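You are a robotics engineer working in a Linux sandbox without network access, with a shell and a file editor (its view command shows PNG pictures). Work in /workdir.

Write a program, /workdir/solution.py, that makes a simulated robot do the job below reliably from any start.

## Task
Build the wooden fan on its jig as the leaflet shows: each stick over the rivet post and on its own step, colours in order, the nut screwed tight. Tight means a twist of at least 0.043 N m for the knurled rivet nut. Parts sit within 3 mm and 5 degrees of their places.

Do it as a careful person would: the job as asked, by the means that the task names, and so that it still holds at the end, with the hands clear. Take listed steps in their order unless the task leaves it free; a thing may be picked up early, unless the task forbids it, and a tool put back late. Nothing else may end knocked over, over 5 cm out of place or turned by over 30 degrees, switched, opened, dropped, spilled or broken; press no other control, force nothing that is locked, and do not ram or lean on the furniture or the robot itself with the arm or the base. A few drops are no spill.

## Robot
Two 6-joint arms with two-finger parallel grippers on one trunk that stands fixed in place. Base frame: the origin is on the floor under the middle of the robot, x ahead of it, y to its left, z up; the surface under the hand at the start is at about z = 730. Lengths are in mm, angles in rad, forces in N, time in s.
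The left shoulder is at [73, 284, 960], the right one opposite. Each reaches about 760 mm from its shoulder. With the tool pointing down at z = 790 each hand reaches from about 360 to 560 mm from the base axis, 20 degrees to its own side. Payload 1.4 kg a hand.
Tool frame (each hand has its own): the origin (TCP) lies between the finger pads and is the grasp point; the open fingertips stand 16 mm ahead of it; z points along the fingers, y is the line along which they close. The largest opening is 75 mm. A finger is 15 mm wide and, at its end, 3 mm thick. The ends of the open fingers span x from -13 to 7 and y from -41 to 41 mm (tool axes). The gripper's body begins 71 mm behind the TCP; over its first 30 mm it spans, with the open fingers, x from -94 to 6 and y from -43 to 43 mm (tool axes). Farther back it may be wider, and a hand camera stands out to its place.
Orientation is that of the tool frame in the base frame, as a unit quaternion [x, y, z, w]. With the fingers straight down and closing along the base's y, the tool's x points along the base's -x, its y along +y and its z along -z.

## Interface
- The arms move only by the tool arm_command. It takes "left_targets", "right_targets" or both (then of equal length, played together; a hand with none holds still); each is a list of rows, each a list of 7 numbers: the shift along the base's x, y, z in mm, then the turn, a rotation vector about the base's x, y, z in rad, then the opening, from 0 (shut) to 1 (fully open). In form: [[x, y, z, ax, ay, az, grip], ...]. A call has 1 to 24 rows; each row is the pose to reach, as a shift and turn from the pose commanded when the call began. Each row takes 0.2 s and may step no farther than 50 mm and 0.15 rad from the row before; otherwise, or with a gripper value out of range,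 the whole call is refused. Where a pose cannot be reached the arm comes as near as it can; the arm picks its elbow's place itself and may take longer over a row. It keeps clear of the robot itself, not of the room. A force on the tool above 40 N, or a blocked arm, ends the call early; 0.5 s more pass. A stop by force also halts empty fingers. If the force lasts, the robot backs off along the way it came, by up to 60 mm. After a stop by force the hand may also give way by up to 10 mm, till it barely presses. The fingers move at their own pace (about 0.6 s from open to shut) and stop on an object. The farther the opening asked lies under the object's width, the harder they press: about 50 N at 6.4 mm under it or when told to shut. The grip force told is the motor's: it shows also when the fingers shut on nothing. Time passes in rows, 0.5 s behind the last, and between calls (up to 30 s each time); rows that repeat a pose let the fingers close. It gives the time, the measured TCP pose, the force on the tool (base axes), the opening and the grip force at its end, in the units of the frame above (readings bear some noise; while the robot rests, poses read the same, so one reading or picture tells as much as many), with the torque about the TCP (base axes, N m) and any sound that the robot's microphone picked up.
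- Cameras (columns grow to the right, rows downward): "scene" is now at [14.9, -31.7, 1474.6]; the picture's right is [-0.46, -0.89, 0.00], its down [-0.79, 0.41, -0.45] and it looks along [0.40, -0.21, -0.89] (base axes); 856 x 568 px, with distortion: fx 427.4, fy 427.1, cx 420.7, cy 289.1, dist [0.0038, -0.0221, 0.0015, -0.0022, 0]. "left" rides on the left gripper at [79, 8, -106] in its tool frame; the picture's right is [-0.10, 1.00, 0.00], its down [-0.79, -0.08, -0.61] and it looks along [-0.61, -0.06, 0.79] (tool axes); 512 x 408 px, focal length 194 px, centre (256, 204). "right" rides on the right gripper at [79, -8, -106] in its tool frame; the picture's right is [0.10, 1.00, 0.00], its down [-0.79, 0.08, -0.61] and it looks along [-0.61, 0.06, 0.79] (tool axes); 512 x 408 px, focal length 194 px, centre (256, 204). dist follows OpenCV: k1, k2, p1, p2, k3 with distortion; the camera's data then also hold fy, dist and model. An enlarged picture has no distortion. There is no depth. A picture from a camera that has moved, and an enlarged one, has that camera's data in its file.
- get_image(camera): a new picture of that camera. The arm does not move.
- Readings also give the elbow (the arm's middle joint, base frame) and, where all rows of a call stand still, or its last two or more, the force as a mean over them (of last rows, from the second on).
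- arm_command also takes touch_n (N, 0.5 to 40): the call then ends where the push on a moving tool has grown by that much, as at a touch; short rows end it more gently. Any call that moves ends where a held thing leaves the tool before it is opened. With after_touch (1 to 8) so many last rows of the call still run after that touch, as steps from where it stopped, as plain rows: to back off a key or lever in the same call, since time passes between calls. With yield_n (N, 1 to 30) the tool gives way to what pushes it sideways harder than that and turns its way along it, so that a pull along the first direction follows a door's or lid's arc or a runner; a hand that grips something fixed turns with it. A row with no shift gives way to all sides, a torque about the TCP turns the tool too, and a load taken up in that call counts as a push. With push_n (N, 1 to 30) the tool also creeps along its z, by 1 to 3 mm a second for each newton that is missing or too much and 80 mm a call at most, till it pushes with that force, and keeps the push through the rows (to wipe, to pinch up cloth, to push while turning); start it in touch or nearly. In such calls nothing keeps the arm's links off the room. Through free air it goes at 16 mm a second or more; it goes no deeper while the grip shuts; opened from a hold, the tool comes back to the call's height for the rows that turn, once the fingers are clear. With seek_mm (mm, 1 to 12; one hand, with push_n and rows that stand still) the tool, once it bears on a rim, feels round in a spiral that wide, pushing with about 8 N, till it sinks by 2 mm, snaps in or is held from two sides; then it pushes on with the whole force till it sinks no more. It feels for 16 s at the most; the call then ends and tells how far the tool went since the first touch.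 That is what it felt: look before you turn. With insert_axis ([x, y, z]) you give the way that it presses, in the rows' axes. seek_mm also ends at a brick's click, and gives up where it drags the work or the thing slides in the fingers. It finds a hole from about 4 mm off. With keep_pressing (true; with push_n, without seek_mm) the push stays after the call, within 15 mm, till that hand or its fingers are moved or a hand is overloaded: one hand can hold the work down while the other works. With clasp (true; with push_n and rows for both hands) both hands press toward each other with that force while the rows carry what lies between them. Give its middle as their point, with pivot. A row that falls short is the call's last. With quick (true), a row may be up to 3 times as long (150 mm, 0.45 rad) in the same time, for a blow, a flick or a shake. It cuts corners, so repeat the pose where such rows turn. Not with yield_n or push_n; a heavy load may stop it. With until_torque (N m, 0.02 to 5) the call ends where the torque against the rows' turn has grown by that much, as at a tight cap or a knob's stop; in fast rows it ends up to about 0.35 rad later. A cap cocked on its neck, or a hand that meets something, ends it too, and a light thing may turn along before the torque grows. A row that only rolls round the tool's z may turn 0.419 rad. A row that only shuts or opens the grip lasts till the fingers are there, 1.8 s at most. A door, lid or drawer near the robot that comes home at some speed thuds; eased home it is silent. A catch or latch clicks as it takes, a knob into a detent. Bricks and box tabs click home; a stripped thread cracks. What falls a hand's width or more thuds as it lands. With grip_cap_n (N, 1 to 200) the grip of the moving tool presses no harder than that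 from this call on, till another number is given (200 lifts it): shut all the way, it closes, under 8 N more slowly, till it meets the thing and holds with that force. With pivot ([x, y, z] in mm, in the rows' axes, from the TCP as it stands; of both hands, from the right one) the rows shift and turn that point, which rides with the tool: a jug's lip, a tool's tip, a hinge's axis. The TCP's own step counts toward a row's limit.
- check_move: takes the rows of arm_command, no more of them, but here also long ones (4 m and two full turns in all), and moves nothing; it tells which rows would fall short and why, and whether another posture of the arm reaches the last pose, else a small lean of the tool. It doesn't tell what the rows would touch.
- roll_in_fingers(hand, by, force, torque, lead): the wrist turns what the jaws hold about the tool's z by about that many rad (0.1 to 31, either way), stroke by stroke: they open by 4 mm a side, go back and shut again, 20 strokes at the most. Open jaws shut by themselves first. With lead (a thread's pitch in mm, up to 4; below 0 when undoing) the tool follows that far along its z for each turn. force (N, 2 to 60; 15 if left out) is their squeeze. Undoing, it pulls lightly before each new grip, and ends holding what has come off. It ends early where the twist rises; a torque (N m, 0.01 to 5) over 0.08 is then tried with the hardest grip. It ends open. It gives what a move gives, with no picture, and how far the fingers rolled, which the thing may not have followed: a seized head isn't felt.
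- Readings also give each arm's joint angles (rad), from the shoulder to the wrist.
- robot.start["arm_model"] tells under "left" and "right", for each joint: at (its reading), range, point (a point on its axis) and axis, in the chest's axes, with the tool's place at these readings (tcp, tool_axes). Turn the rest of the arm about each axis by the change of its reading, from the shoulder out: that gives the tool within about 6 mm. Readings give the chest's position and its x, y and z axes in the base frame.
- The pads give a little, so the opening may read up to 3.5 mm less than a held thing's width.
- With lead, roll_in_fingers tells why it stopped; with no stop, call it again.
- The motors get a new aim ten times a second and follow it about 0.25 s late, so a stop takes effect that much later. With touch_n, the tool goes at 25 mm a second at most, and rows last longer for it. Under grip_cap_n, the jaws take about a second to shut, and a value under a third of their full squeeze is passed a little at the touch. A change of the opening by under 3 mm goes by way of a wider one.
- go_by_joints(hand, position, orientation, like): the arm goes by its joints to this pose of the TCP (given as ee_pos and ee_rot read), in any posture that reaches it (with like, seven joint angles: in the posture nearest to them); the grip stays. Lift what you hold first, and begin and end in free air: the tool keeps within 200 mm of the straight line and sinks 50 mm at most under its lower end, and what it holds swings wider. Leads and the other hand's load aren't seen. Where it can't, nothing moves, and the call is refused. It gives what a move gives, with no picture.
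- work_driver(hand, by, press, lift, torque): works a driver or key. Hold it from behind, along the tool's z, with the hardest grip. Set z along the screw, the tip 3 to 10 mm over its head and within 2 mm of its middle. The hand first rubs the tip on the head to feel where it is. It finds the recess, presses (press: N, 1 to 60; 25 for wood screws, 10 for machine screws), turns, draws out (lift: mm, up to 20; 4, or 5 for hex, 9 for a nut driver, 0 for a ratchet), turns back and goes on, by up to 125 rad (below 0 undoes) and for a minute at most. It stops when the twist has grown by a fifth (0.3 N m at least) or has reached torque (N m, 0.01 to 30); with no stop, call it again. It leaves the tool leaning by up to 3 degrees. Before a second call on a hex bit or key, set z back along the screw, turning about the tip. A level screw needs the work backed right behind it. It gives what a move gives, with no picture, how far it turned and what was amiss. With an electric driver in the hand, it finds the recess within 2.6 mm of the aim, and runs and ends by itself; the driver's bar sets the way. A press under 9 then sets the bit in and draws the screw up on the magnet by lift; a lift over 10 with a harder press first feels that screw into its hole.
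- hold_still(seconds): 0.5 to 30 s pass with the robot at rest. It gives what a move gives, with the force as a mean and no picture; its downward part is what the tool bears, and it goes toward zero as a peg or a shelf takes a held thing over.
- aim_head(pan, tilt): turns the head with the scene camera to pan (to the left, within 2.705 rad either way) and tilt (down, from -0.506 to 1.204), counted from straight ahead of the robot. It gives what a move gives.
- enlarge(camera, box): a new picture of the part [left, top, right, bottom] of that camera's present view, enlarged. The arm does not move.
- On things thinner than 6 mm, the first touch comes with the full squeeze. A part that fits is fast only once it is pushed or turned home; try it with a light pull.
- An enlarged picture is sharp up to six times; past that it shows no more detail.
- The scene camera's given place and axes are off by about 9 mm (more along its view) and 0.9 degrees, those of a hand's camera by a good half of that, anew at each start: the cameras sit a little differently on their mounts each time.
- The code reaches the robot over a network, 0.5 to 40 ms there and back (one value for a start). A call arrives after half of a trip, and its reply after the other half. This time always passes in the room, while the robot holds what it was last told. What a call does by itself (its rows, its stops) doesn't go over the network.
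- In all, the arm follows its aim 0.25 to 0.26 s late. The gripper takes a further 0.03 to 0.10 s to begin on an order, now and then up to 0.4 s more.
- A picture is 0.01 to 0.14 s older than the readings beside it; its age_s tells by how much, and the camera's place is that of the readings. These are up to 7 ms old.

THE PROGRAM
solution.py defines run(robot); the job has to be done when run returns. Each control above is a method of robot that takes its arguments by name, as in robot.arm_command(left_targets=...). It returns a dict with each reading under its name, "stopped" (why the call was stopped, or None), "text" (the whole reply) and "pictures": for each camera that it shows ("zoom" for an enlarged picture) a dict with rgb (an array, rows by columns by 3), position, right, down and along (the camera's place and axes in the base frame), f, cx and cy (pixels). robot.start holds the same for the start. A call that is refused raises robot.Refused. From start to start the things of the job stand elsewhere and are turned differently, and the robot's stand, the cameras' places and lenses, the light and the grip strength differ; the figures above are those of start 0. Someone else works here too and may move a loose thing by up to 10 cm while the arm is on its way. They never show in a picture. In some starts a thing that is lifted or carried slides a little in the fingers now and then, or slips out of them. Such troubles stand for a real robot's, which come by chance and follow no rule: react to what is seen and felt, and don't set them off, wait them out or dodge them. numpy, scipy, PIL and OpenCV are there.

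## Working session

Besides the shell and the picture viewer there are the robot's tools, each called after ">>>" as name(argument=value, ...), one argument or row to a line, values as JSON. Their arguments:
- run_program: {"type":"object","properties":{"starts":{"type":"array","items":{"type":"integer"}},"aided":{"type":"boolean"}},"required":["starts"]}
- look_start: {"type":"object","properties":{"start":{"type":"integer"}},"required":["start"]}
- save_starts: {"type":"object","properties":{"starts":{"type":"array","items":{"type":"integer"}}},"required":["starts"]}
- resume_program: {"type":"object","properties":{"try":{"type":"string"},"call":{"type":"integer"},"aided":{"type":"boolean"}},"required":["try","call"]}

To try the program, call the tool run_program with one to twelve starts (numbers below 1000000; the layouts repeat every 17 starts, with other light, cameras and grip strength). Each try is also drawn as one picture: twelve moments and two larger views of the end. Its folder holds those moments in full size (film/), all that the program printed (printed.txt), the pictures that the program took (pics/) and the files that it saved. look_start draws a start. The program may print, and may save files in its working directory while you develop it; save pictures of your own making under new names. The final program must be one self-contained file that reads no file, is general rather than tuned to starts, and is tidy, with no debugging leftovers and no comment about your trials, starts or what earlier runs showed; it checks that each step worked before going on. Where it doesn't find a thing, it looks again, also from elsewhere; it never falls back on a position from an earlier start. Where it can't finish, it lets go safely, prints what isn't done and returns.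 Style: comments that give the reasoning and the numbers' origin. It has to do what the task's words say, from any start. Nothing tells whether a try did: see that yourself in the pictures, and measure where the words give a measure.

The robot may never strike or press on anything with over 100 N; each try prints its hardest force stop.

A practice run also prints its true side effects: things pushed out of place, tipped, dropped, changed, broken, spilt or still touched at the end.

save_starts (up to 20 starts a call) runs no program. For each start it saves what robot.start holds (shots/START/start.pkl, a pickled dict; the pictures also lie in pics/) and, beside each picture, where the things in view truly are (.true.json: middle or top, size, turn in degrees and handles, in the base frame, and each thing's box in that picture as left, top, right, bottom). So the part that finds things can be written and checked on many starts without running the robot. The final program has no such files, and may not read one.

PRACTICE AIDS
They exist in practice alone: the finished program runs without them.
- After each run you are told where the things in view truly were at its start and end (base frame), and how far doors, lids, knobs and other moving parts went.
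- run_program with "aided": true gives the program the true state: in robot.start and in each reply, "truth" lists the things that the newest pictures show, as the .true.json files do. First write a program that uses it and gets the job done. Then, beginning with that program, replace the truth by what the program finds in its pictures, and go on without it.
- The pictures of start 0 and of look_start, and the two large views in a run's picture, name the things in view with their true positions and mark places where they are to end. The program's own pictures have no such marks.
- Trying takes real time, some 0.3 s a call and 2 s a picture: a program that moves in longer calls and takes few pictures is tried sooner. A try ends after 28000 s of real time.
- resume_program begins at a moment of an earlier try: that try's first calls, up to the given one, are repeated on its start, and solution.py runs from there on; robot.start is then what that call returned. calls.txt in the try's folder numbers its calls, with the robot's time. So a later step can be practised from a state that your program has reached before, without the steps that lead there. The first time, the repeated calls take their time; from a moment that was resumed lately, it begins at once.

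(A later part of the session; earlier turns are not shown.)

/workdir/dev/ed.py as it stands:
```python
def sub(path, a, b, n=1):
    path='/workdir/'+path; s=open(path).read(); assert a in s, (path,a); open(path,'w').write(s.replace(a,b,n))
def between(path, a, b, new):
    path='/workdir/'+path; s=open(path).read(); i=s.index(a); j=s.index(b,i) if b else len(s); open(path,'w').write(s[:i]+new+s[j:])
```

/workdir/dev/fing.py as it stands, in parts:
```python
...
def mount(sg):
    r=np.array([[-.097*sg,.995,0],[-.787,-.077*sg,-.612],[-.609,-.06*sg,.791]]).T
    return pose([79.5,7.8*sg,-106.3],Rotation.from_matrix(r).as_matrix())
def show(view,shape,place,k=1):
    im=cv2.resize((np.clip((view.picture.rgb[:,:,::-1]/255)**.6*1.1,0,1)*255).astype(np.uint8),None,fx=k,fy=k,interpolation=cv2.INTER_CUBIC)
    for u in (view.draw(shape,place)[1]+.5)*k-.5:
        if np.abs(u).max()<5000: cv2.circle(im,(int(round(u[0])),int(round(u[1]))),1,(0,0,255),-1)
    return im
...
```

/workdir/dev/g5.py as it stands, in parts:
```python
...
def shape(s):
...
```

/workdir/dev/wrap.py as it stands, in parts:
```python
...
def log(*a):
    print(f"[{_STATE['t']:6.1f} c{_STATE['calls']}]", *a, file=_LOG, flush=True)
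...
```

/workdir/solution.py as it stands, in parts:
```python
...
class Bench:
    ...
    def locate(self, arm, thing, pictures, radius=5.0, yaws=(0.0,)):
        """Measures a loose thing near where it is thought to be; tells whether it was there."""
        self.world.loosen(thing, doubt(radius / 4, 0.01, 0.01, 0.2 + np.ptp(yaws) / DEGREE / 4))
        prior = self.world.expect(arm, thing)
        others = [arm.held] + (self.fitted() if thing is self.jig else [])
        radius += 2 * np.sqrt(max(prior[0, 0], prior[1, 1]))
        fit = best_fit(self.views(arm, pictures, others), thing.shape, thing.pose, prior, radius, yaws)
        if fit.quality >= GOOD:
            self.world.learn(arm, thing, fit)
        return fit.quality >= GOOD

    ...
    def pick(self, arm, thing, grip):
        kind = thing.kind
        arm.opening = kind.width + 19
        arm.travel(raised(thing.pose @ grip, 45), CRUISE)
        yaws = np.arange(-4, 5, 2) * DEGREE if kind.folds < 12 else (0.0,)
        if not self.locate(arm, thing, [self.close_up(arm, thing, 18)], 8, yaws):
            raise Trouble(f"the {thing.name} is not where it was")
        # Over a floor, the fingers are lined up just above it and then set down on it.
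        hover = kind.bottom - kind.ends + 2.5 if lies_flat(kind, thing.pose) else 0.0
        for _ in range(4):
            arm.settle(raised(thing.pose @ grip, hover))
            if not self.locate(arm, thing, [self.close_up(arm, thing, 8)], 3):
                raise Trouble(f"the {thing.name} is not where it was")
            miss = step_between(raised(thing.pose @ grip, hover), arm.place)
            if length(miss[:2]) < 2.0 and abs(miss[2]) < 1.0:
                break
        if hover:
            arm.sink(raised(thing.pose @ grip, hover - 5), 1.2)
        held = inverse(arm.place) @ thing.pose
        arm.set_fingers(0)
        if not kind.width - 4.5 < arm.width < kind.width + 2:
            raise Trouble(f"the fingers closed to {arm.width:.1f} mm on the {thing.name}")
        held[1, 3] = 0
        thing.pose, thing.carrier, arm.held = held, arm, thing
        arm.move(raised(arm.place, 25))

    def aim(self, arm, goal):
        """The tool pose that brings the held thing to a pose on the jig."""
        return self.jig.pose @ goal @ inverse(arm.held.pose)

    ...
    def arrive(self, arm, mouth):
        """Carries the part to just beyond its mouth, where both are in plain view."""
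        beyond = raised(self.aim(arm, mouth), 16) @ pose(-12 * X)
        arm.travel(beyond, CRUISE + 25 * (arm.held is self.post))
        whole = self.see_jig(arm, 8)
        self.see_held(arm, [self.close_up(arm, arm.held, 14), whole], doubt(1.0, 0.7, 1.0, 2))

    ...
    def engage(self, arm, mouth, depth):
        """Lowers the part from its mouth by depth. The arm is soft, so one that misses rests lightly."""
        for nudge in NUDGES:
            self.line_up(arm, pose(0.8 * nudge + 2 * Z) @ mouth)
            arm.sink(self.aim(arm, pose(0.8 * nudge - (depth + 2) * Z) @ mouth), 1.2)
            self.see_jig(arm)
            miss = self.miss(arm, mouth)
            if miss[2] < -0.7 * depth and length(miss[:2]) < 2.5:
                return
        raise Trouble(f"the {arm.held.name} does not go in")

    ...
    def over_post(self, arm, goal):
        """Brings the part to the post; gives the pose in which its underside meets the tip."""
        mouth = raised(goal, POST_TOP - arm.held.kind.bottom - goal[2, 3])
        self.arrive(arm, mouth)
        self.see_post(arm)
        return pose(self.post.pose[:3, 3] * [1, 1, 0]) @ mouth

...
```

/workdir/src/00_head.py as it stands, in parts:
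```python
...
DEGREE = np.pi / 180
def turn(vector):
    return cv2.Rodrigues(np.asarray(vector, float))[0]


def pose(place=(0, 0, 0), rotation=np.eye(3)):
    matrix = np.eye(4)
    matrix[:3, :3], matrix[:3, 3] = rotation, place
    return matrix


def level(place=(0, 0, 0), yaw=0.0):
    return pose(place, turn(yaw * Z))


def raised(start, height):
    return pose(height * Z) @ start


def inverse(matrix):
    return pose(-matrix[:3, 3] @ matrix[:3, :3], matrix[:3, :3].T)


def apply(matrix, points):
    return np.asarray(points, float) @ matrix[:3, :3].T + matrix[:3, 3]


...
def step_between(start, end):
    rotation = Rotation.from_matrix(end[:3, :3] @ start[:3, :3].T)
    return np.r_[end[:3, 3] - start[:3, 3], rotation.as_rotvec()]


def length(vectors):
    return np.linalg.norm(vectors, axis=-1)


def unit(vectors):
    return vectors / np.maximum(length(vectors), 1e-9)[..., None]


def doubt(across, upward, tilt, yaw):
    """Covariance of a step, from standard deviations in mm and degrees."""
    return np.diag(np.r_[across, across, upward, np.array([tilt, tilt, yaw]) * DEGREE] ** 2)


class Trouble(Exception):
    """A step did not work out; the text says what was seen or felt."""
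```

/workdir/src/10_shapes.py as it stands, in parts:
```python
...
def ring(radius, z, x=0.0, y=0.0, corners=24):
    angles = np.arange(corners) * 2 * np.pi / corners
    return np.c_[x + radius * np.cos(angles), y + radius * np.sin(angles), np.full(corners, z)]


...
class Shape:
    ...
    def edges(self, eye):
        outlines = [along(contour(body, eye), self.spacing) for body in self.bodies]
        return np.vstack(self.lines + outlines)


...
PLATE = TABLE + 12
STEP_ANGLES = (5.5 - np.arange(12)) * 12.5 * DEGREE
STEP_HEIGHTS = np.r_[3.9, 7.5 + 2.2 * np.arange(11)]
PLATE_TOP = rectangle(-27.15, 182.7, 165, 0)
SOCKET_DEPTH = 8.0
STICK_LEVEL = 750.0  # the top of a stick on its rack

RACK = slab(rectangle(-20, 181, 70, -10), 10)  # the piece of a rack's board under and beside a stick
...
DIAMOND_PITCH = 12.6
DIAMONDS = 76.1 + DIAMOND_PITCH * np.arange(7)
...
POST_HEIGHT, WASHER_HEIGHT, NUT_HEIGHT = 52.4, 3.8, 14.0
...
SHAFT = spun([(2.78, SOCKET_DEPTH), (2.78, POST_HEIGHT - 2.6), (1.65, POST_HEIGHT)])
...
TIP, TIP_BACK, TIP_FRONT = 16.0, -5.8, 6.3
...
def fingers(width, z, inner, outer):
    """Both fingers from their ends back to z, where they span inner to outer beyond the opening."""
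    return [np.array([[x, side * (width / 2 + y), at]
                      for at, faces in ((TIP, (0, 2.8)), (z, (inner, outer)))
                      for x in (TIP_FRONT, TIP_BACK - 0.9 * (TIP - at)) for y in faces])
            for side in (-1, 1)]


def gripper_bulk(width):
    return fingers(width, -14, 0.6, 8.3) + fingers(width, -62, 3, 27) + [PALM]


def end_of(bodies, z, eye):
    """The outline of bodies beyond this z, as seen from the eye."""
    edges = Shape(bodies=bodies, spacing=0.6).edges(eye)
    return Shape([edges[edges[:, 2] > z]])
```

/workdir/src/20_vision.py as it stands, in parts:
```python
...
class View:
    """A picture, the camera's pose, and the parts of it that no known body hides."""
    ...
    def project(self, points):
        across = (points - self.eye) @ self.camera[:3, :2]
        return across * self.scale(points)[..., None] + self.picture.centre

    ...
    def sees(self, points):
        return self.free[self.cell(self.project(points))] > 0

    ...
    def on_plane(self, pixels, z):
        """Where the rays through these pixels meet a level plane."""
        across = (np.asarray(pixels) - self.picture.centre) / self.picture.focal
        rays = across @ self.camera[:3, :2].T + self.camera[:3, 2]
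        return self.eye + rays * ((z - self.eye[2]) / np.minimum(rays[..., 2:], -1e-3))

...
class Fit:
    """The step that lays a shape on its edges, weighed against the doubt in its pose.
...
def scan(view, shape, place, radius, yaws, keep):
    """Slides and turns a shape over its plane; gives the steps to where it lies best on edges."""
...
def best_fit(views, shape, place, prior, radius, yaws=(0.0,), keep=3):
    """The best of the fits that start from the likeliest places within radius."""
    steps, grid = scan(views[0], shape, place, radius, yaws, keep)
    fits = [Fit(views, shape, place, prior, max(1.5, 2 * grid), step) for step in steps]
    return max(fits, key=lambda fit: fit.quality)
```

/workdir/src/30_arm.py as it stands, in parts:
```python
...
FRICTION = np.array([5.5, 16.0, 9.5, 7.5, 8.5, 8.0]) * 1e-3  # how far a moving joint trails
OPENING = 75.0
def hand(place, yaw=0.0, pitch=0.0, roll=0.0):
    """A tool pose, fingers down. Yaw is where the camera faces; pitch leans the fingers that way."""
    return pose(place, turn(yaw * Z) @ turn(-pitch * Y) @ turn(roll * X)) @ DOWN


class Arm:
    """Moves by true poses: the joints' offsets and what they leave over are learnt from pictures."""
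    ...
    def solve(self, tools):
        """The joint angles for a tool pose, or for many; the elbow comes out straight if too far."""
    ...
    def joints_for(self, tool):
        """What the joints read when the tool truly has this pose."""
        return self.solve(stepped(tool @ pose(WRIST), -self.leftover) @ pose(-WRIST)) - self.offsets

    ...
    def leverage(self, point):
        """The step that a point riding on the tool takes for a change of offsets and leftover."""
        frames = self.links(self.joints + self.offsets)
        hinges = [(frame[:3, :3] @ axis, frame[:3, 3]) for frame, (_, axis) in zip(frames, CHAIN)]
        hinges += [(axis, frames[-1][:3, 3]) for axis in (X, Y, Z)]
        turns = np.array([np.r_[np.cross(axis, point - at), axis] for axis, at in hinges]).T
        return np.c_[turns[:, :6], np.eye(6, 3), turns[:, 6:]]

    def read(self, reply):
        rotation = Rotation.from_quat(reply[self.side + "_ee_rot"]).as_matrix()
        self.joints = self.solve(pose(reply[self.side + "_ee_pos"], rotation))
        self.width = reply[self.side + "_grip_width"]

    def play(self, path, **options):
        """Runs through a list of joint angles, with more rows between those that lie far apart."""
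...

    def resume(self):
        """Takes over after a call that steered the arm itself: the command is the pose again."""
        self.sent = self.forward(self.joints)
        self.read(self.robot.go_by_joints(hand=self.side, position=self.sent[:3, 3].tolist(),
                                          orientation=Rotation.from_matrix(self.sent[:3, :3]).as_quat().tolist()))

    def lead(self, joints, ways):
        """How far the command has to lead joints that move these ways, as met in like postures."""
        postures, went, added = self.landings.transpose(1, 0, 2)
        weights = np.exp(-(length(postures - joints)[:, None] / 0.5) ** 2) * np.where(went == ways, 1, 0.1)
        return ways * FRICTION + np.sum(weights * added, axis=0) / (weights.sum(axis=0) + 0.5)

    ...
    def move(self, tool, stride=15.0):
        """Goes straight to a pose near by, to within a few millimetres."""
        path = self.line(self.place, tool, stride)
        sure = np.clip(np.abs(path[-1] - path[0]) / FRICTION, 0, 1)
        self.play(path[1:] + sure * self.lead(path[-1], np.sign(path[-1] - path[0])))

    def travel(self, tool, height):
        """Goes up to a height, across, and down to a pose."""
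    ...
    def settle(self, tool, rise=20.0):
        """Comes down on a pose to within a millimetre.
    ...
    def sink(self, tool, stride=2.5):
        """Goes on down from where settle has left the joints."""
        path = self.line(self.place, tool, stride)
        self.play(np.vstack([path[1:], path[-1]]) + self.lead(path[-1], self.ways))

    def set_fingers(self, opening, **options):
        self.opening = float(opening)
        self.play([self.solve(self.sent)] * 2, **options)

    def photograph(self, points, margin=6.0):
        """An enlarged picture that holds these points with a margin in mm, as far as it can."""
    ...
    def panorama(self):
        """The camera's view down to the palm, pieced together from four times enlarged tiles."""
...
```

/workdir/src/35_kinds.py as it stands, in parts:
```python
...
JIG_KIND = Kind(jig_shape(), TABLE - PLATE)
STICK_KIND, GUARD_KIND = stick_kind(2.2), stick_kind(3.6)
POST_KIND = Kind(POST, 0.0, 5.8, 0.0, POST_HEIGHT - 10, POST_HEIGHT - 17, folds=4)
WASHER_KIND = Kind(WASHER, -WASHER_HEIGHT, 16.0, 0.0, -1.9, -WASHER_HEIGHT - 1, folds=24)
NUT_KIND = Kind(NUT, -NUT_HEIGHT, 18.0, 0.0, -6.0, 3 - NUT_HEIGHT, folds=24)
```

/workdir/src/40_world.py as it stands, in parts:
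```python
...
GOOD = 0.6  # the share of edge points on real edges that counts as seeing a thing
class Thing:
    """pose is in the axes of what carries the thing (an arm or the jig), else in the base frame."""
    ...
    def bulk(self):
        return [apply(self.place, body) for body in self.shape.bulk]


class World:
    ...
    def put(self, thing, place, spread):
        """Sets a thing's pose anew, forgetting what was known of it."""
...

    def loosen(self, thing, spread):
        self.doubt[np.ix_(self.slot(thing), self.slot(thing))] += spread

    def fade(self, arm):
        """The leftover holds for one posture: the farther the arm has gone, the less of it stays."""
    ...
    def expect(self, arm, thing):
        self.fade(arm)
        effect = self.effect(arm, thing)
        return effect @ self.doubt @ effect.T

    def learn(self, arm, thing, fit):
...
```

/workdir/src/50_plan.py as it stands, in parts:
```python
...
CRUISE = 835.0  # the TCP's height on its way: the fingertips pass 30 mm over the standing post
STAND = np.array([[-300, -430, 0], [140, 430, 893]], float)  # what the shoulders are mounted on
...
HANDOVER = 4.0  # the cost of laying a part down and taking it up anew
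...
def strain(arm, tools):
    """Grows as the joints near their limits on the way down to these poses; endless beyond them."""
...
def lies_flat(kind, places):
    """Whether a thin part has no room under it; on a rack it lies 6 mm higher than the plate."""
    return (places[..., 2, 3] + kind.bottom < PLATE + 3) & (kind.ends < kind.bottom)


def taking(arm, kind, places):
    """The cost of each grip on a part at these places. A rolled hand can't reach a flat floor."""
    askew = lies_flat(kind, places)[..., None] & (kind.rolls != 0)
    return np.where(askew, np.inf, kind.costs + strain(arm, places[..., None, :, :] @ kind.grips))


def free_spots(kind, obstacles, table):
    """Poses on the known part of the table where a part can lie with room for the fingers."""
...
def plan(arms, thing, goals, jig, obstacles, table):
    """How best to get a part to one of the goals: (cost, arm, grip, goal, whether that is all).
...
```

```bash
cd /workdir && cp -r src my/src_ctx3
cat > src/45_search.py <<'E'


# ------------------------------------------------------------------------------------------
# Searching a wide view for likely places of things. The edge fit has the last word.
# ------------------------------------------------------------------------------------------

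# Each stick's colour as a share of that of its cream diamonds, which takes out the light's cast.
COLOURS = {"guard": (0.37, 0.33, 0.35), "red": (0.78, 0.32, 0.36), "orange": (0.93, 0.57, 0.33),
           "yellow": (0.93, 0.84, 0.36), "green": (0.34, 0.66, 0.41), "blue": (0.28, 0.48, 0.91)}


def stick_colour(view, place):
    """The name of a stick's colour, or None where too little of it shows."""
    between = np.r_[14:68:4, DIAMONDS + DIAMOND_PITCH / 2]
    plain, cream = (apply(place, np.outer(xs, X)) for xs in (between, DIAMONDS))
    if view.sees(plain).sum() < 4 or view.sees(cream).sum() < 2:
        return None
    plain, cream = (np.median(view.colour(points[view.sees(points)]), axis=0) for points in (plain, cream))
    # Glare pales a colour, but hardly changes the direction in which it lies from cream.
    return max(COLOURS, key=lambda name: unit(1 - np.array(COLOURS[name])) @ (1 - plain / (cream + 1)))


def is_white(view, place):
    colour = np.median(view.colour(apply(place, ring(5.7, 0))), axis=0)
    return colour.min() > 0.7 * colour.max()


class Chart:
    """A view laid out on a level plane, at one pixel a millimetre: rows along x, columns along y."""

    HEIGHT = 745.0  # between the table and the sticks on their racks

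    def __init__(self, view):
        self.view, self.corner = view, np.array([STAND[1, 0], view.eye[1] - 420, self.HEIGHT])
        points = self.corner + np.moveaxis(np.indices((600, 840, 1)), 0, -1)[:, :, 0]
        steep = unit(view.eye - points)[..., 2] > 0.5  # flatter views are blurred and full of glare
        self.known = (view.sees(points) & steep).astype(np.uint8)
        # In logarithms, a difference between neighbours does not depend on the light.
        tone = np.log(cv2.GaussianBlur(view.colour(points), (0, 0), 0.8) + 6)
        self.pale, self.golden = tone.min(axis=2), tone[..., :2].mean(axis=2) - tone[..., 2]

    def place(self, view, cell, z, yaw=0.0):
        """The pose at height z that shows in this cell, by a newer estimate of the same view."""
        pixels = self.view.project(self.corner + np.r_[cell, 0] + [0 * X, turn(yaw * Z) @ X])
        middle, ahead = view.on_plane(pixels, z)
        return level(middle, np.arctan2(*(ahead - middle)[1::-1]))

    def spots(self, image, width, contrast, areas, longest):
        """The cells and areas of patches that are less wide than width and stand out by contrast."""
        disc = cv2.getStructuringElement(cv2.MORPH_ELLIPSE, (width, width))
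        above = cv2.morphologyEx(image, cv2.MORPH_TOPHAT, disc)
        # Cut off at half their height, strong patches keep their true size.
        marked = (above > np.maximum(contrast, cv2.dilate(above, np.ones((5, 5))) / 2)) * self.known
        _, _, boxes, middles = cv2.connectedComponentsWithStats(marked, connectivity=4)
        right = (boxes[:, 4] > areas[0]) & (boxes[:, 4] < areas[1]) & (boxes[:, 2:4].max(axis=1) < longest)
        return middles[right, ::-1], boxes[right, 4]

    def sticks(self):
        """The middle cell and the yaw of each row of seven diamonds; they grow toward the tip."""
        cells, areas = self.spots(self.pale, 13, 0.15, (10, 110), 18)
        apart, rows = length(cells[:, None] - cells) / (DIAMONDS[-1] - DIAMONDS[0]), []
        for first, last in np.argwhere(np.abs(apart - 1) < 0.2):
            off = length(np.linspace(cells[first], cells[last], 7)[:, None] - cells)
            row = off.argmin(axis=1)
            if off.min(axis=1).max() < 2.2 and areas[row[4:]].sum() > areas[row[:3]].sum():
                rows.append((cells[row].mean(axis=0), np.arctan2(*(cells[last] - cells[first])[::-1])))
        return rows

    def small_parts(self, kind):
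        if kind is WASHER_KIND:
            return self.spots(self.pale, 21, 0.2, (90, 330), 24)[0]
        return self.spots(self.golden, 31, 0.25, (70, 900), 75)[0]

    def plates(self):
        """Middle cells and yaws where a plate is paler than what lies round it and than its steps."""
        coarse, half = 4, 60
        known, pale = (cv2.resize(np.float32(image), None, None, 1 / coarse, 1 / coarse, cv2.INTER_AREA)
                       for image in (self.known, self.pale * self.known))
        across = np.moveaxis(np.mgrid[-half:half + 1, -half:half + 1, :1], 0, -1)[:, :, 0]
        yaws, scores, best = np.arange(0, 360, 6) * DEGREE, [], []
        for yaw in yaws:
            points = coarse * across @ turn(yaw * Z)
            outside = (np.abs(points) - (PLATE_TOP[2] - PLATE_MIDDLE))[..., :2].max(axis=-1)
            x, y, _ = np.moveaxis(points + PLATE_MIDDLE, -1, 0)
            steps = (np.abs(np.hypot(x, y) - 138) < 10) & (np.abs(np.arctan2(y, x)) < STEP_ANGLES[0])
            means = []
            for part in ((outside < 0) & (outside > -20), (outside > 0) & (outside < 20), steps):
                total, share = (cv2.filter2D(image, -1, np.float32(part / part.sum()),
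                                             borderType=cv2.BORDER_CONSTANT) for image in (pale, known))
                means.append(np.where(share > 0.5, total / np.maximum(share, 0.5), np.nan))
            rim, around, steps = means
            scores.append(np.nan_to_num(np.minimum(rim - around, (rim - steps) / 2)))
        scores = np.array(scores)
        for _ in range(3):
            at, row, column = np.unravel_index(np.argmax(scores), scores.shape)
            best.append((coarse * (np.array([row, column]) + 0.5), yaws[at]))
            scores[np.cos(yaws - yaws[at]) > 0.9, max(row - 15, 0):row + 15, max(column - 15, 0):column + 15] = 0
        return best
E
cat > src/55_eyes.py <<'E'


# ------------------------------------------------------------------------------------------
# Finding and measuring things with the hand cameras.
# ------------------------------------------------------------------------------------------

KINDS = {"post": POST_KIND, "washer": WASHER_KIND, "nut": NUT_KIND,
         **dict.fromkeys(COLOURS, STICK_KIND), "guard": GUARD_KIND}
ANYWHERE = doubt(30, 8, 3, 10)  # a part that may lie on the table, the jig or a rack
SURE = 0.8  # the share of matching edge points that a thing needs where none was expected


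class Eyes:
    def __init__(self, robot):
        self.arms = [Arm(robot, "left"), Arm(robot, "right")]
        self.arms[0].other, self.arms[1].other = self.arms[::-1]
        self.world = World(self.arms)
        self.jig, self.racks = Thing("jig", JIG_KIND), []

    def fitted(self):
        return [thing for thing in self.world.things if thing.carrier is self.jig]

    def loose(self, name):
        return [thing for thing in self.world.things if thing.name == name and not thing.carrier]

    def views(self, arm, pictures, hidden_by=(), bodies=()):
        bodies = [*bodies, *(apply(arm.place, body) for body in gripper_bulk(arm.width)),
                  *(body for thing in hidden_by if thing for body in thing.bulk)]
        return [View(picture, arm.place @ arm.mount, bodies) for picture in pictures]

    def close_up(self, arm, thing, margin):
        corners = thing.kind.corners
        if thing.carrier is arm:
            corners = corners[corners[:, 0] < 40]
        return arm.photograph(apply(thing.place, corners), margin)

    def calibrate(self, arm):
        """Finds where the camera sits on the hand from where it sees the open fingertips."""
        tips = end_of(fingers(arm.width, -14, 0.65, 8.3), TIP - 24, arm.mount[:3, 3])
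        view = View(arm.photograph(apply(arm.place, tips.lines[0][:, :3]), 16), arm.mount)
        fit = max((best_fit([view], tips, pose(z * Z), doubt(8, 5, 0.3, 0.5), 16, keep=5)
                   for z in range(-12, 13, 6)), key=lambda fit: fit.quality)
        # A fit on a finger's ridge instead of its outline gets three quarters of the edges.
        arm.calibrated = fit.quality > 0.86
        if arm.calibrated:
            arm.mount = inverse(fit.pose) @ arm.mount

    def locate(self, arm, thing, picture, radius, yaws=(0.0,)):
        """Measures a loose thing near where it is thought to be; tells whether it was there."""
        self.world.loosen(thing, doubt(radius / 4, 0.01, 0.01, 0.2 + np.ptp(yaws) / DEGREE / 4))
        prior = self.world.expect(arm, thing)
        views = self.views(arm, [picture], [arm.held, *(self.fitted() if thing is self.jig else ())])
        radius += 2 * np.sqrt(max(prior[0, 0], prior[1, 1]))
        fit = best_fit(views, thing.shape, thing.pose, prior, radius, yaws)
        if fit.quality < SURE:  # an error of tilt or height distorts what the scan compares
            fit = max(fit, Fit(views, thing.shape, thing.pose, prior, 8, fit.step), key=lambda fit: fit.quality)
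        other = thing.name in COLOURS and stick_colour(views[0], fit.pose) not in (None, thing.name)
        if fit.quality < GOOD or other:
            return False
        self.world.learn(arm, thing, fit)
        return True

    def measure(self, arm, thing, pictures, prior, radius=3.0, hidden_by=(), shape=None, start=pose()):
        """Fits a thing that rides on an arm or the jig; start and the doubt are in its own axes."""
        axes = np.kron(np.eye(2), thing.place[:3, :3])
        return best_fit(self.views(arm, pictures, hidden_by), shape or thing.shape, thing.place @ start,
                        axes @ prior @ axes.T, radius)

    def trial(self, arm, place, spread):
        """The doubt in the pose of a new thing as the arm's camera sees it."""
        lever, slot = arm.leverage(place[:3, 3]), self.world.slot(arm)
        return spread + lever @ self.world.doubt[np.ix_(slot, slot)] @ lever.T

    def recognise(self, arm, views, thing, fit):
        """Takes a fit for this thing, if it agrees with what is known of it."""
        prior, step = self.world.expect(arm, thing), step_between(thing.pose, fit.pose)
        agrees = step @ np.linalg.solve(prior + fit.doubt, step) < 30  # chi square, six numbers
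        if agrees:
            self.world.learn(arm, thing, Fit(views, thing.shape, thing.pose, prior, 1.0, step))
        return agrees

    def search(self, arm, missing):
        """Takes in what a wide view shows: the jig, all sticks, and the missing small parts."""
        picture = arm.panorama()
        self.world.fade(arm)
        chart = Chart(self.views(arm, [picture], [arm.held])[0])
        # Sticks show an arm's errors best and so come first, unless some may lie on a moved jig.
        if not self.fitted():
            self.find_sticks(arm, picture, chart)
        self.find_jig(arm, picture, chart)
        if self.jig in self.world.things:
            if self.fitted():
                self.find_sticks(arm, picture, chart)
            for name in missing & {"post", "washer", "nut"}:
                self.find_small_parts(arm, picture, chart, name)

    def find_jig(self, arm, picture, chart):
        spread = doubt(30, 0.3, 0.05, 10)
        for cell, yaw in chart.plates():
            place = chart.place(self.views(arm, [picture])[0], cell, PLATE, yaw) @ pose(-PLATE_MIDDLE)
            fan = [apply(place @ thing.pose, body) for thing in self.fitted() for body in thing.shape.bulk]
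            views, prior = self.views(arm, [picture], [arm.held], fan), self.trial(arm, place, spread)
            steps = scan(views[0], self.jig.shape, place, 30, np.arange(-6, 7, 3) * DEGREE, 3)[0]
            fit = max((Fit(views, self.jig.shape, place, prior, reach, step)
                       for step in steps for reach in (5, 14)), key=lambda fit: fit.quality)
            if fit.quality > 0.72 and fit.count > 100:
                if self.jig not in self.world.things or not self.recognise(arm, views, self.jig, fit):
                    self.world.put(self.jig, place, spread)
                    self.world.learn(arm, self.jig, fit)
                return

    def find_sticks(self, arm, picture, chart):
        for cell, yaw in chart.sticks():
            views = self.views(arm, [picture], [arm.held])
            place = chart.place(views[0], cell, STICK_LEVEL, yaw) @ pose(-DIAMONDS[3] * X)
            fit = best_fit(views, STICK_KIND.shape, place, self.trial(arm, place, ANYWHERE), 4)
            name = stick_colour(views[0], fit.pose)
            on_post = self.fitted() and length(fit.pose[:2, 3] - self.jig.pose[:2, 3]) < 8
            if fit.quality < SURE or not name or on_post:
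                continue
            if any(self.recognise(arm, views, twin, fit) for twin in self.loose(name)):
                continue
            stick = Thing(name, KINDS[name])
            self.world.put(stick, raised(place, STICK_KIND.bottom - stick.kind.bottom), doubt(30, 0.7, 0.3, 10))
            if self.recognise(arm, views, stick, fit):
                self.racks.append(stick.pose)
            else:
                self.world.put(stick, place, ANYWHERE)
                self.world.learn(arm, stick, fit)

    def find_small_parts(self, arm, picture, chart, name):
        kind, spread = KINDS[name], doubt(30, 8, 0.3, 30)
        yaws = np.arange(0, 90, 15) * DEGREE if kind is POST_KIND else (0.0,)
        for cell in chart.small_parts(kind):
            views = self.views(arm, [picture], [arm.held])
            # What stands out is the top of a washer or nut, but the lower half of the post.
            top = PLATE - kind.bottom - 6
            place = raised(chart.place(views[0], cell, max(top, PLATE)), min(top - PLATE, 0))
            if self.taken(views[0], place):
                continue
            fit = best_fit(views, kind.shape, place, self.trial(arm, place, spread), 14, yaws)
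            whole = views[0].sees(apply(fit.pose, kind.corners)).all()
            if fit.quality >= SURE and whole and is_white(views[0], fit.pose) == (kind is WASHER_KIND):
                if not self.taken(views[0], fit.pose):
                    part = Thing(name, kind)
                    self.world.put(part, place, spread)
                    self.world.learn(arm, part, fit)

    def taken(self, view, place):
        """Whether what shows at a place is one of the jig's pins or a small part already known."""
        x, y, _ = apply(inverse(self.jig.pose), place[:3, 3])
        pins = abs(np.hypot(x, y) - 137) < 22 and abs(np.arctan2(y, x)) < STEP_ANGLES[0] + 0.25
        return pins or any(length(thing.place[:2, 3] - place[:2, 3]) < 22
                           for thing in self.world.things if thing.kind.folds > 1)
E
python3 - <<'E'
import sys; sys.path.insert(0,'dev')
from ed import *
sub('src/55_eyes.py','if self.taken(views[0], place):','if self.taken(place):')
sub('src/55_eyes.py','if not self.taken(views[0], fit.pose):','if not self.taken(fit.pose):')
sub('src/55_eyes.py','def taken(self, view, place)','def taken(self, place)')
sub('src/10_shapes.py','SOCKET_DEPTH = 8.0\n','PLATE_MIDDLE = PLATE_TOP.mean(axis=0)\nSOCKET_DEPTH = 8.0\n')
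sub('src/40_world.py','''    def loosen(''','''    def forget(self, thing):
        slot = self.slot(thing)
        self.doubt = np.delete(np.delete(self.doubt, slot, axis=0), slot, axis=1)
        self.things.remove(thing)

    def loosen(''')
sub('src/35_kinds.py','-6.0, 3 - NUT_HEIGHT','-5.0, 4 - NUT_HEIGHT')
between('src/30_arm.py','    def resume','    def lead','')
sub('src/30_arm.py','''        self.width = reply[self.side + "_grip_width"]
''','''        self.width, self.twist = reply[self.side + "_grip_width"], reply[self.side + "_torque"][2]
''')
sub('src/30_arm.py','''    def set_fingers(self, opening, **options):
        self.opening = float(opening)
        self.play([self.solve(self.sent)] * 2, **options)
''','''    def swing(self, axis, grip, start, end):
        """Turns the hand about an upright axis, each joint led by its friction; then stands still."""
        yaws = np.linspace(start, end, int(abs(end - start) / 0.11) + 2)
        path = np.array([self.joints_for(axis @ level(yaw=yaw) @ grip) for yaw in yaws])
        path += FRICTION * np.clip(np.gradient(path, axis=0) / 0.002, -1, 1)
        self.play([*path[1:], path[-1], path[-1]])

    def set_fingers(self, opening, squeeze=200):
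        self.opening = float(opening)
        self.play([self.solve(self.sent)] * 2, grip_cap_n=squeeze)
''')
E
cat > src/60_hands.py <<'E'


# ------------------------------------------------------------------------------------------
# Picking up and putting in place.
# ------------------------------------------------------------------------------------------

POST_TOP = POST_HEIGHT - SOCKET_DEPTH
# Where to aim, in mm off the measured place, when a part has not gone in at once.
NUDGES = 0.8 * np.array([0 * X, 0 * X, X, -X, Y, -Y, 0 * X, 2 * X, -2 * X, X + Y, -X - Y, X - Y, Y - X])
PAD_GIVE = 4.5  # the opening reads up to 3.5 mm under a held thing's width, and is noisy
# The nut goes down by its 1 mm pitch for six turns. Fingers that squeeze it with 18 N slip at
# some 0.16 N m: well over the 0.043 N m asked, and clear of the 0.07 N m that the wrist's own
# friction can show.
THREAD, SQUEEZE, TIGHT = 6.0, 18, 0.115


class Hands(Eyes):
    def lose(self, thing):
        self.world.forget(thing)
        raise Trouble(f"the {thing.name} is not where it was")

    def holds(self, arm, kind):
        return kind.width - PAD_GIVE < arm.width < kind.width + 3

    def pick(self, arm, thing, grip):
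        kind = thing.kind
        arm.opening = kind.width + 19
        arm.travel(raised(thing.pose @ grip, 45), CRUISE)
        yaws = np.arange(-4, 5, 2) * DEGREE if kind.folds < 12 else (0.0,)
        if not self.locate(arm, thing, self.close_up(arm, thing, 22), 8, yaws):
            self.lose(thing)
        # Over a floor, the fingers are lined up just above it and then set down on it.
        hover = kind.bottom - kind.ends + 2.5 if lies_flat(kind, thing.pose) else 0.0
        for _ in range(4):
            arm.settle(raised(thing.pose @ grip, hover))
            if not self.locate(arm, thing, self.close_up(arm, thing, 8), 3):
                self.lose(thing)
            miss = step_between(raised(thing.pose @ grip, hover), arm.place)
            if length(miss[:2]) < 2.0 and abs(miss[2]) < 1.0:
                break
        if hover:
            arm.sink(raised(thing.pose @ grip, hover - 5), 1.2)
        held = inverse(arm.place) @ thing.pose
        arm.set_fingers(0)
        if not self.holds(arm, kind):
            arm.set_fingers(kind.width + 19)
            self.lose(thing)
        held[1, 3] = 0  # the fingers have pushed it to their middle
        thing.came_from, thing.pose, thing.carrier, arm.held = thing.pose, held, arm, thing
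        arm.move(raised(arm.place, 25))

    def aim(self, arm, goal):
        """The tool pose that brings the held thing to a pose on the jig."""
        return self.jig.pose @ goal @ inverse(arm.held.pose)

    def miss(self, arm, goal):
        return step_between(self.jig.pose @ goal, arm.held.place)

    def see_jig(self, arm, radius=3.0):
        whole = arm.photograph(self.jig.bulk[0], 10)
        if not self.locate(arm, self.jig, whole, radius):
            self.lose(self.jig)
        return whole

    def see_held(self, arm, whole):
        """Measures the part in the fingers, where it may have slid or tipped."""
        part = arm.held
        pictures = [self.close_up(arm, part, 14), whole]
        fit = self.measure(arm, part, pictures, doubt(1.0, 0.7, 1.0, 2))
        if fit.quality < 0.85:
            grasp = pose(apply(inverse(part.pose), (TIP - 3) * Z))
            fits = [self.measure(arm, part, pictures, doubt(4, 3, 3, 2), 12, start=grasp @ pose(
                rotation=turn(tilt * DEGREE * part.pose[1, :3])) @ inverse(grasp)) for tilt in range(-15, 16, 5)]
            fit = max(fit, *fits, key=lambda other: other.quality + 0.06 * (other is fit))
        if fit.quality < GOOD or not self.holds(arm, part.kind):
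            raise Trouble(f"the {part.name} is not seen in the fingers")
        part.pose = inverse(arm.place) @ fit.pose

    def see_post(self, arm):
        """Where the post's tip is on the jig: it has half a millimetre of play in its socket."""
        post = self.fitted()[0]
        tip = end_of([SHAFT], POST_HEIGHT - 7, apply(inverse(post.place) @ arm.place, arm.mount[:3, 3]))
        picture = arm.photograph(apply(post.place, SHAFT), 6)
        fit = self.measure(arm, post, [picture], doubt(0.8, 0.1, 0.1, 0.1), 2.0, [arm.held], tip)
        if fit.quality < GOOD:
            raise Trouble("the post is not seen in its socket")
        return apply(inverse(self.jig.pose), fit.pose[:3, 3]) * [1, 1, 0]

    def arrive(self, arm, mouth):
        """Carries the part to just beyond its mouth, where both are in plain view."""
        arm.travel(raised(self.aim(arm, mouth), 16) @ pose(-12 * X), self.cruise(arm))
        self.see_held(arm, self.see_jig(arm, 8))

    def cruise(self, arm):
        """The post hangs lower from the fingers than the other parts."""
        return CRUISE + 25 * (arm.held.kind is POST_KIND)

    def line_up(self, arm, goal):
        for _ in range(4):
            arm.settle(self.aim(arm, goal))
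            whole = self.see_jig(arm)
            miss = self.miss(arm, goal)
            if length(miss[:2]) < 1.0 and abs(miss[2]) < 1.5 and abs(miss[5]) < 0.8 * DEGREE:
                break
        return whole

    def engage(self, arm, mouth, depth):
        """Lowers the part from its mouth by depth. The arm is soft, so one that misses rests lightly."""
        for nudge in NUDGES:
            self.line_up(arm, pose(nudge + 2 * Z) @ mouth)
            arm.sink(self.aim(arm, pose(nudge - (depth + 2) * Z) @ mouth), 1.2)
            self.see_held(arm, self.see_jig(arm))
            miss = self.miss(arm, mouth)
            if miss[2] < -0.7 * depth and length(miss[:2]) < 2.5:
                return
        raise Trouble(f"the {arm.held.name} does not go in")

    def seat_post(self, arm, goal):
        mouth = raised(goal, SOCKET_DEPTH)
        self.arrive(arm, mouth)
        self.engage(arm, mouth, SOCKET_DEPTH)

    def over_post(self, arm, goal):
        """Brings the part to the post; gives the pose in which its underside meets the tip."""
        mouth = raised(goal, POST_TOP - arm.held.kind.bottom - goal[2, 3])
        self.arrive(arm, mouth)
        return pose(self.see_post(arm)) @ mouth

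    def thread(self, arm, goal):
        mouth = self.over_post(arm, goal)
        # The fingertips reach below the part, so it is let go where they are just clear.
        tips = apply(inverse(arm.held.pose), np.vstack(fingers(arm.width, 0, 0, 3)))
        drop = max(arm.held.kind.bottom - tips[:, 2].min(), 0) + 0.5
        way = mouth[2, 3] - goal[2, 3] - drop
        self.engage(arm, mouth, min(way, 8))
        arm.sink(self.aim(arm, raised(mouth, -way)))

    def start_nut(self, arm, goal):
        """The thread takes the nut at the first touch; lifting it then would pull the post out."""
        mouth = self.over_post(arm, goal)
        self.see_held(arm, self.line_up(arm, raised(mouth, 7)))
        self.line_up(arm, raised(mouth, 6))
        try:
            arm.sink(self.aim(arm, raised(mouth, -4)), 1.2)
            arm.move(self.aim(arm, raised(mouth, -3) @ level(yaw=-0.25)))
        except Trouble as trouble:
            print(trouble)

    def let_go(self, arm, place, carrier=None):
        part, arm.held = arm.held, None
        self.world.put(part, place, doubt(4, 1, 0.3, 2))
        part.carrier = carrier
        arm.set_fingers(part.kind.width + 8)
        arm.move(raised(arm.place, 55), 8)

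    def lay_down(self, arm, spot):
        kind = arm.held.kind
        tool = raised(spot, max(kind.bottom - kind.ends, 0)) @ inverse(arm.held.pose)
        arm.travel(raised(tool, 25), self.cruise(arm))
        arm.settle(raised(tool, 3))
        arm.sink(raised(tool, -3), 1.2)
        self.let_go(arm, spot)

    def offset(self, arm, part):
        """How far a part on the jig lies from its place, as a step; None if it isn't seen there."""
        post, whole = self.fitted()[0], self.see_jig(arm)
        if part is post:
            return np.r_[self.see_post(arm), 0, 0, 0]
        pictures = [arm.photograph(apply(part.place, ring(12, 0)), 8), whole]
        stump = [apply(post.place, SHAFT[SHAFT[:, 2] > POST_HEIGHT - 3])]
        stump[0] = np.vstack([stump[0], apply(part.place, ring(2.8, 0))])
        views = self.views(arm, pictures, bodies=stump * (part.kind is not NUT_KIND))
        fit = best_fit(views, part.shape, part.place, doubt(0.6, 3, 0.5, 1.5), 4)
        return fit.step if fit.quality >= GOOD else None

    def tighten(self, arm, nut, grip, first, last):
        """Turns the nut, stroke by stroke, till it is down and the fingers slip on it."""
        home, middle, slips = POST_TOP + NUT_HEIGHT - THREAD - 1.5, (first + last) / 2, 0
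        arm.opening = NUT_KIND.width + 11
        arm.travel(raised(self.jig.pose @ level(nut.pose[2, 3] * Z, middle) @ grip, 30), CRUISE)
        self.see_jig(arm, 8)
        arm.settle(self.jig.pose @ level(nut.pose[2, 3] * Z, middle) @ grip)
        for _ in range(int(3 * THREAD * 2 * np.pi / (first - last))):
            step = self.offset(arm, nut)
            if step is None:
                self.lose(nut)
            nut.pose = raised(nut.pose, 0.5 * step[2])
            if slips >= 2 and nut.pose[2, 3] < home + 2:
                return arm.move(raised(arm.place, 55), 8)
            axis = self.jig.pose @ level(nut.pose[2, 3] * Z)
            # A nut that binds while it is still high up is turned back once.
            start, end = (last, first) if slips >= 2 else (first, last)
            arm.swing(axis, grip, middle, start)
            arm.set_fingers(0, SQUEEZE)
            # A little push keeps the post down in its socket.
            arm.swing(raised(axis, -1.5), grip, start, end)
            slips = slips + 1 if arm.twist > TIGHT and self.holds(arm, NUT_KIND) else 0
            arm.set_fingers(NUT_KIND.width + 11)
            arm.swing(axis, grip, end, middle)
        raise Trouble("the nut does not come tight")
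E
cat > src/70_job.py <<'E'


# ------------------------------------------------------------------------------------------
# The job, in the leaflet's order.
# ------------------------------------------------------------------------------------------

HALF_FAN = ["guard", "red", "orange", "yellow", "green", "blue"]
# Where a hand goes to look round: its x, how far inward of its shoulder, its z, its yaw inward and
# its pitch (degrees). No hand goes outward of its shoulder before it is known what stands there.
LOOKOUTS = [(330, 0, 975, 0, 12), (310, 170, 975, 20, 12), (270, 20, 960, 0, -15),
            (250, 240, 940, 0, -15), (400, 90, 930, 0, 14), (380, 280, 920, 0, 14),
            (300, 90, 900, -25, 0), (300, 200, 900, 45, 0)]
SETBACKS = 8  # for one part, before giving up


def leaflet():
    """The name of each part in turn, with the poses on the jig that all count as its place."""
    top = STEP_HEIGHTS[-1] - GUARD_KIND.bottom
    steps = [("post", -SOCKET_DEPTH, 0), ("washer", WASHER_HEIGHT, 0)]
    steps += [(name, height - KINDS[name].bottom, angle)
              for name, height, angle in zip(HALF_FAN + HALF_FAN[::-1], STEP_HEIGHTS, STEP_ANGLES)]
    steps += [("washer", top + WASHER_HEIGHT, 0), ("nut", POST_TOP + NUT_HEIGHT - 1.5, 0)]
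    return [(name, np.array([level(z * Z, yaw + more) for more in
                             np.linspace(0, 2 * np.pi, KINDS[name].folds, endpoint=False)]))
            for name, z, yaw in steps]


class Job(Hands):
    def __init__(self, robot):
        super().__init__(robot)
        self.steps, self.checked, self.tight = leaflet(), 0, False
        self.working, self.table = None, None

    @property
    def to_do(self):
        return self.steps[len(self.fitted()):]

    def lacking(self, name):
        held = sum(bool(arm.held) and arm.held.name == name for arm in self.arms)
        return sum(other == name for other, _ in self.to_do) - held - len(self.loose(name))

    def missing(self):
        return {name for name in KINDS if self.lacking(name) > 0} | ({"jig"} - {
            thing.name for thing in self.world.things})

    def use(self, arm):
        if self.working not in (None, arm):
            self.working.travel(self.working.rest, 900)
        self.working = arm

    def look_round(self):
        """Looks from place to place till each arm knows its errors and nothing is missing."""
        lookouts = [(arm, hand([x, arm.base[1] - arm.sign * inward, z], -arm.sign * yaw * DEGREE, pitch * DEGREE))
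                    for pair in range(0, len(LOOKOUTS), 2) for arm in self.arms[::-1]
                    for x, inward, z, yaw, pitch in LOOKOUTS[pair:pair + 2]]
        first, last = self.table is None, self.working
        if not first:  # what has gone missing is most likely near where the hand was at work
            lookouts.sort(key=lambda lookout: length(lookout[1][:2, 3] - last.place[:2, 3])
                          + 200 * (lookout[0] is not last))
        for count, (arm, place) in enumerate(lookouts, 1):
            self.use(arm)
            arm.opening = 0 if arm.calibrated else OPENING
            arm.travel(place, 900)
            if not arm.calibrated:
                self.calibrate(arm)
            if arm.calibrated:
                self.search(arm, self.missing())
            for name in COLOURS:  # one too many: the stick found earlier has been moved
                for stale in self.loose(name)[:max(-self.lacking(name), 0)]:
                    self.world.forget(stale)
            if not self.missing() and all(arm.calibrated for arm in self.arms) and (count >= 4 or not first):
                break
        if self.missing() & {"jig", *(name for name, _ in self.to_do[:1])} or first and self.missing():
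            raise Trouble("not found: " + ", ".join(sorted(self.missing())))
        if first:
            self.mark_out()

    def mark_out(self):
        """The table reaches at least as far as the things on it, and so does the free room.

        Each arm is to rest folded up high, and turned as far outward as that room allows.
        """
        corners = np.vstack([apply(*obstacle) for obstacle in self.obstacles()])[:, :2]
        self.table = corners.min(axis=0) - 15, corners.max(axis=0)
        for arm, edge in zip(self.arms, (self.table[1][1], self.table[0][1])):
            # The folded hand stands 300 mm out from the swing axis.
            swing = arm.sign * np.arcsin(np.clip(arm.sign * (edge - arm.base[1]) / 300, 0, 0.85))
            arm.rest = hand(arm.base + turn(swing * Z) @ [200, 0, 30], swing)

    def obstacles(self, but=None):
        return ([(thing.place, thing.kind.corners) for thing in self.world.things if thing is not but]
                + [(place, RACK) for place in self.racks])

    def plan_for(self, thing, goals):
        return plan(self.arms, thing, goals, self.jig.pose, self.obstacles(thing), self.table)

    def choose(self):
        """Of two like parts, takes the one that leaves the easier work for both."""
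        name, goals = self.to_do[0]
        later = [goals for other, goals in self.to_do[1:] if other == name]
        choices = []
        for thing in self.loose(name):
            cost, *way = self.plan_for(thing, goals)
            cost += sum(min(self.plan_for(other, then)[0], 100) for then in later
                        for other in self.loose(name) if other is not thing)
            choices.append((cost, thing, *way))
        return min(choices, key=lambda choice: choice[0])

    def fetch(self):
        cost, part, arm, grip, goal, direct = self.choose()
        if cost == np.inf:
            raise Trouble(f"neither arm can bring the {part.name} to its place")
        self.use(arm)
        self.pick(arm, part, grip)
        if direct:
            self.deliver(arm, goal)
        else:
            self.lay_down(arm, goal)

    def deliver(self, arm, goal):
        {POST_KIND: self.seat_post, NUT_KIND: self.start_nut}.get(arm.held.kind, self.thread)(arm, goal)
        self.let_go(arm, goal, self.jig)

    def put_aside(self, arm):
        """Lays the held part where it is easiest to take up again, else where it came from."""
        part = arm.held
        spots = free_spots(part.kind, self.obstacles(part), self.table)
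        costs = (strain(arm, spots @ inverse(part.pose))
                 + np.min([taking(each, part.kind, spots).min(axis=-1) for each in self.arms], axis=0))
        self.lay_down(arm, spots[np.argmin(costs)] if np.isfinite(costs).any() else part.came_from)

    def check(self, arm):
        """The last part must lie within the task's 3 mm and 5 degrees, with a margin."""
        part = self.fitted()[-1]
        arm.travel(raised(part.place @ part.grip, 40), CRUISE)
        step = self.offset(arm, part)
        if step is None or length(step[:2]) > 2.5 or abs(step[2]) > 3 or abs(step[5]) > 4 * DEGREE:
            self.lose(part)
        self.checked = len(self.fitted())

    def advance(self, setbacks):
        arm = self.working
        if self.table is None or self.missing() & {"jig", *(name for name, _ in self.to_do[:1])}:
            if arm.held and setbacks > 2:
                self.put_aside(arm)
            self.look_round()
        elif arm.held:
            goals = self.to_do[0][1]
            costs = strain(arm, self.aim(arm, goals))
            if setbacks % 3 and costs.min() < 2 * HANDOVER:
                self.deliver(arm, goals[np.argmin(costs)])
            else:
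                self.put_aside(arm)
        elif self.checked < len(self.fitted()):
            self.check(arm)
        elif self.to_do:
            self.fetch()
        else:
            nut = self.fitted()[-1]
            arm, *stroke = best_stroke(self.arms, self.jig.pose @ level(nut.pose[2, 3] * Z))
            self.use(arm)
            self.tighten(arm, nut, *stroke)
            self.tight = True
E
echo
```

```text
(no output)
```

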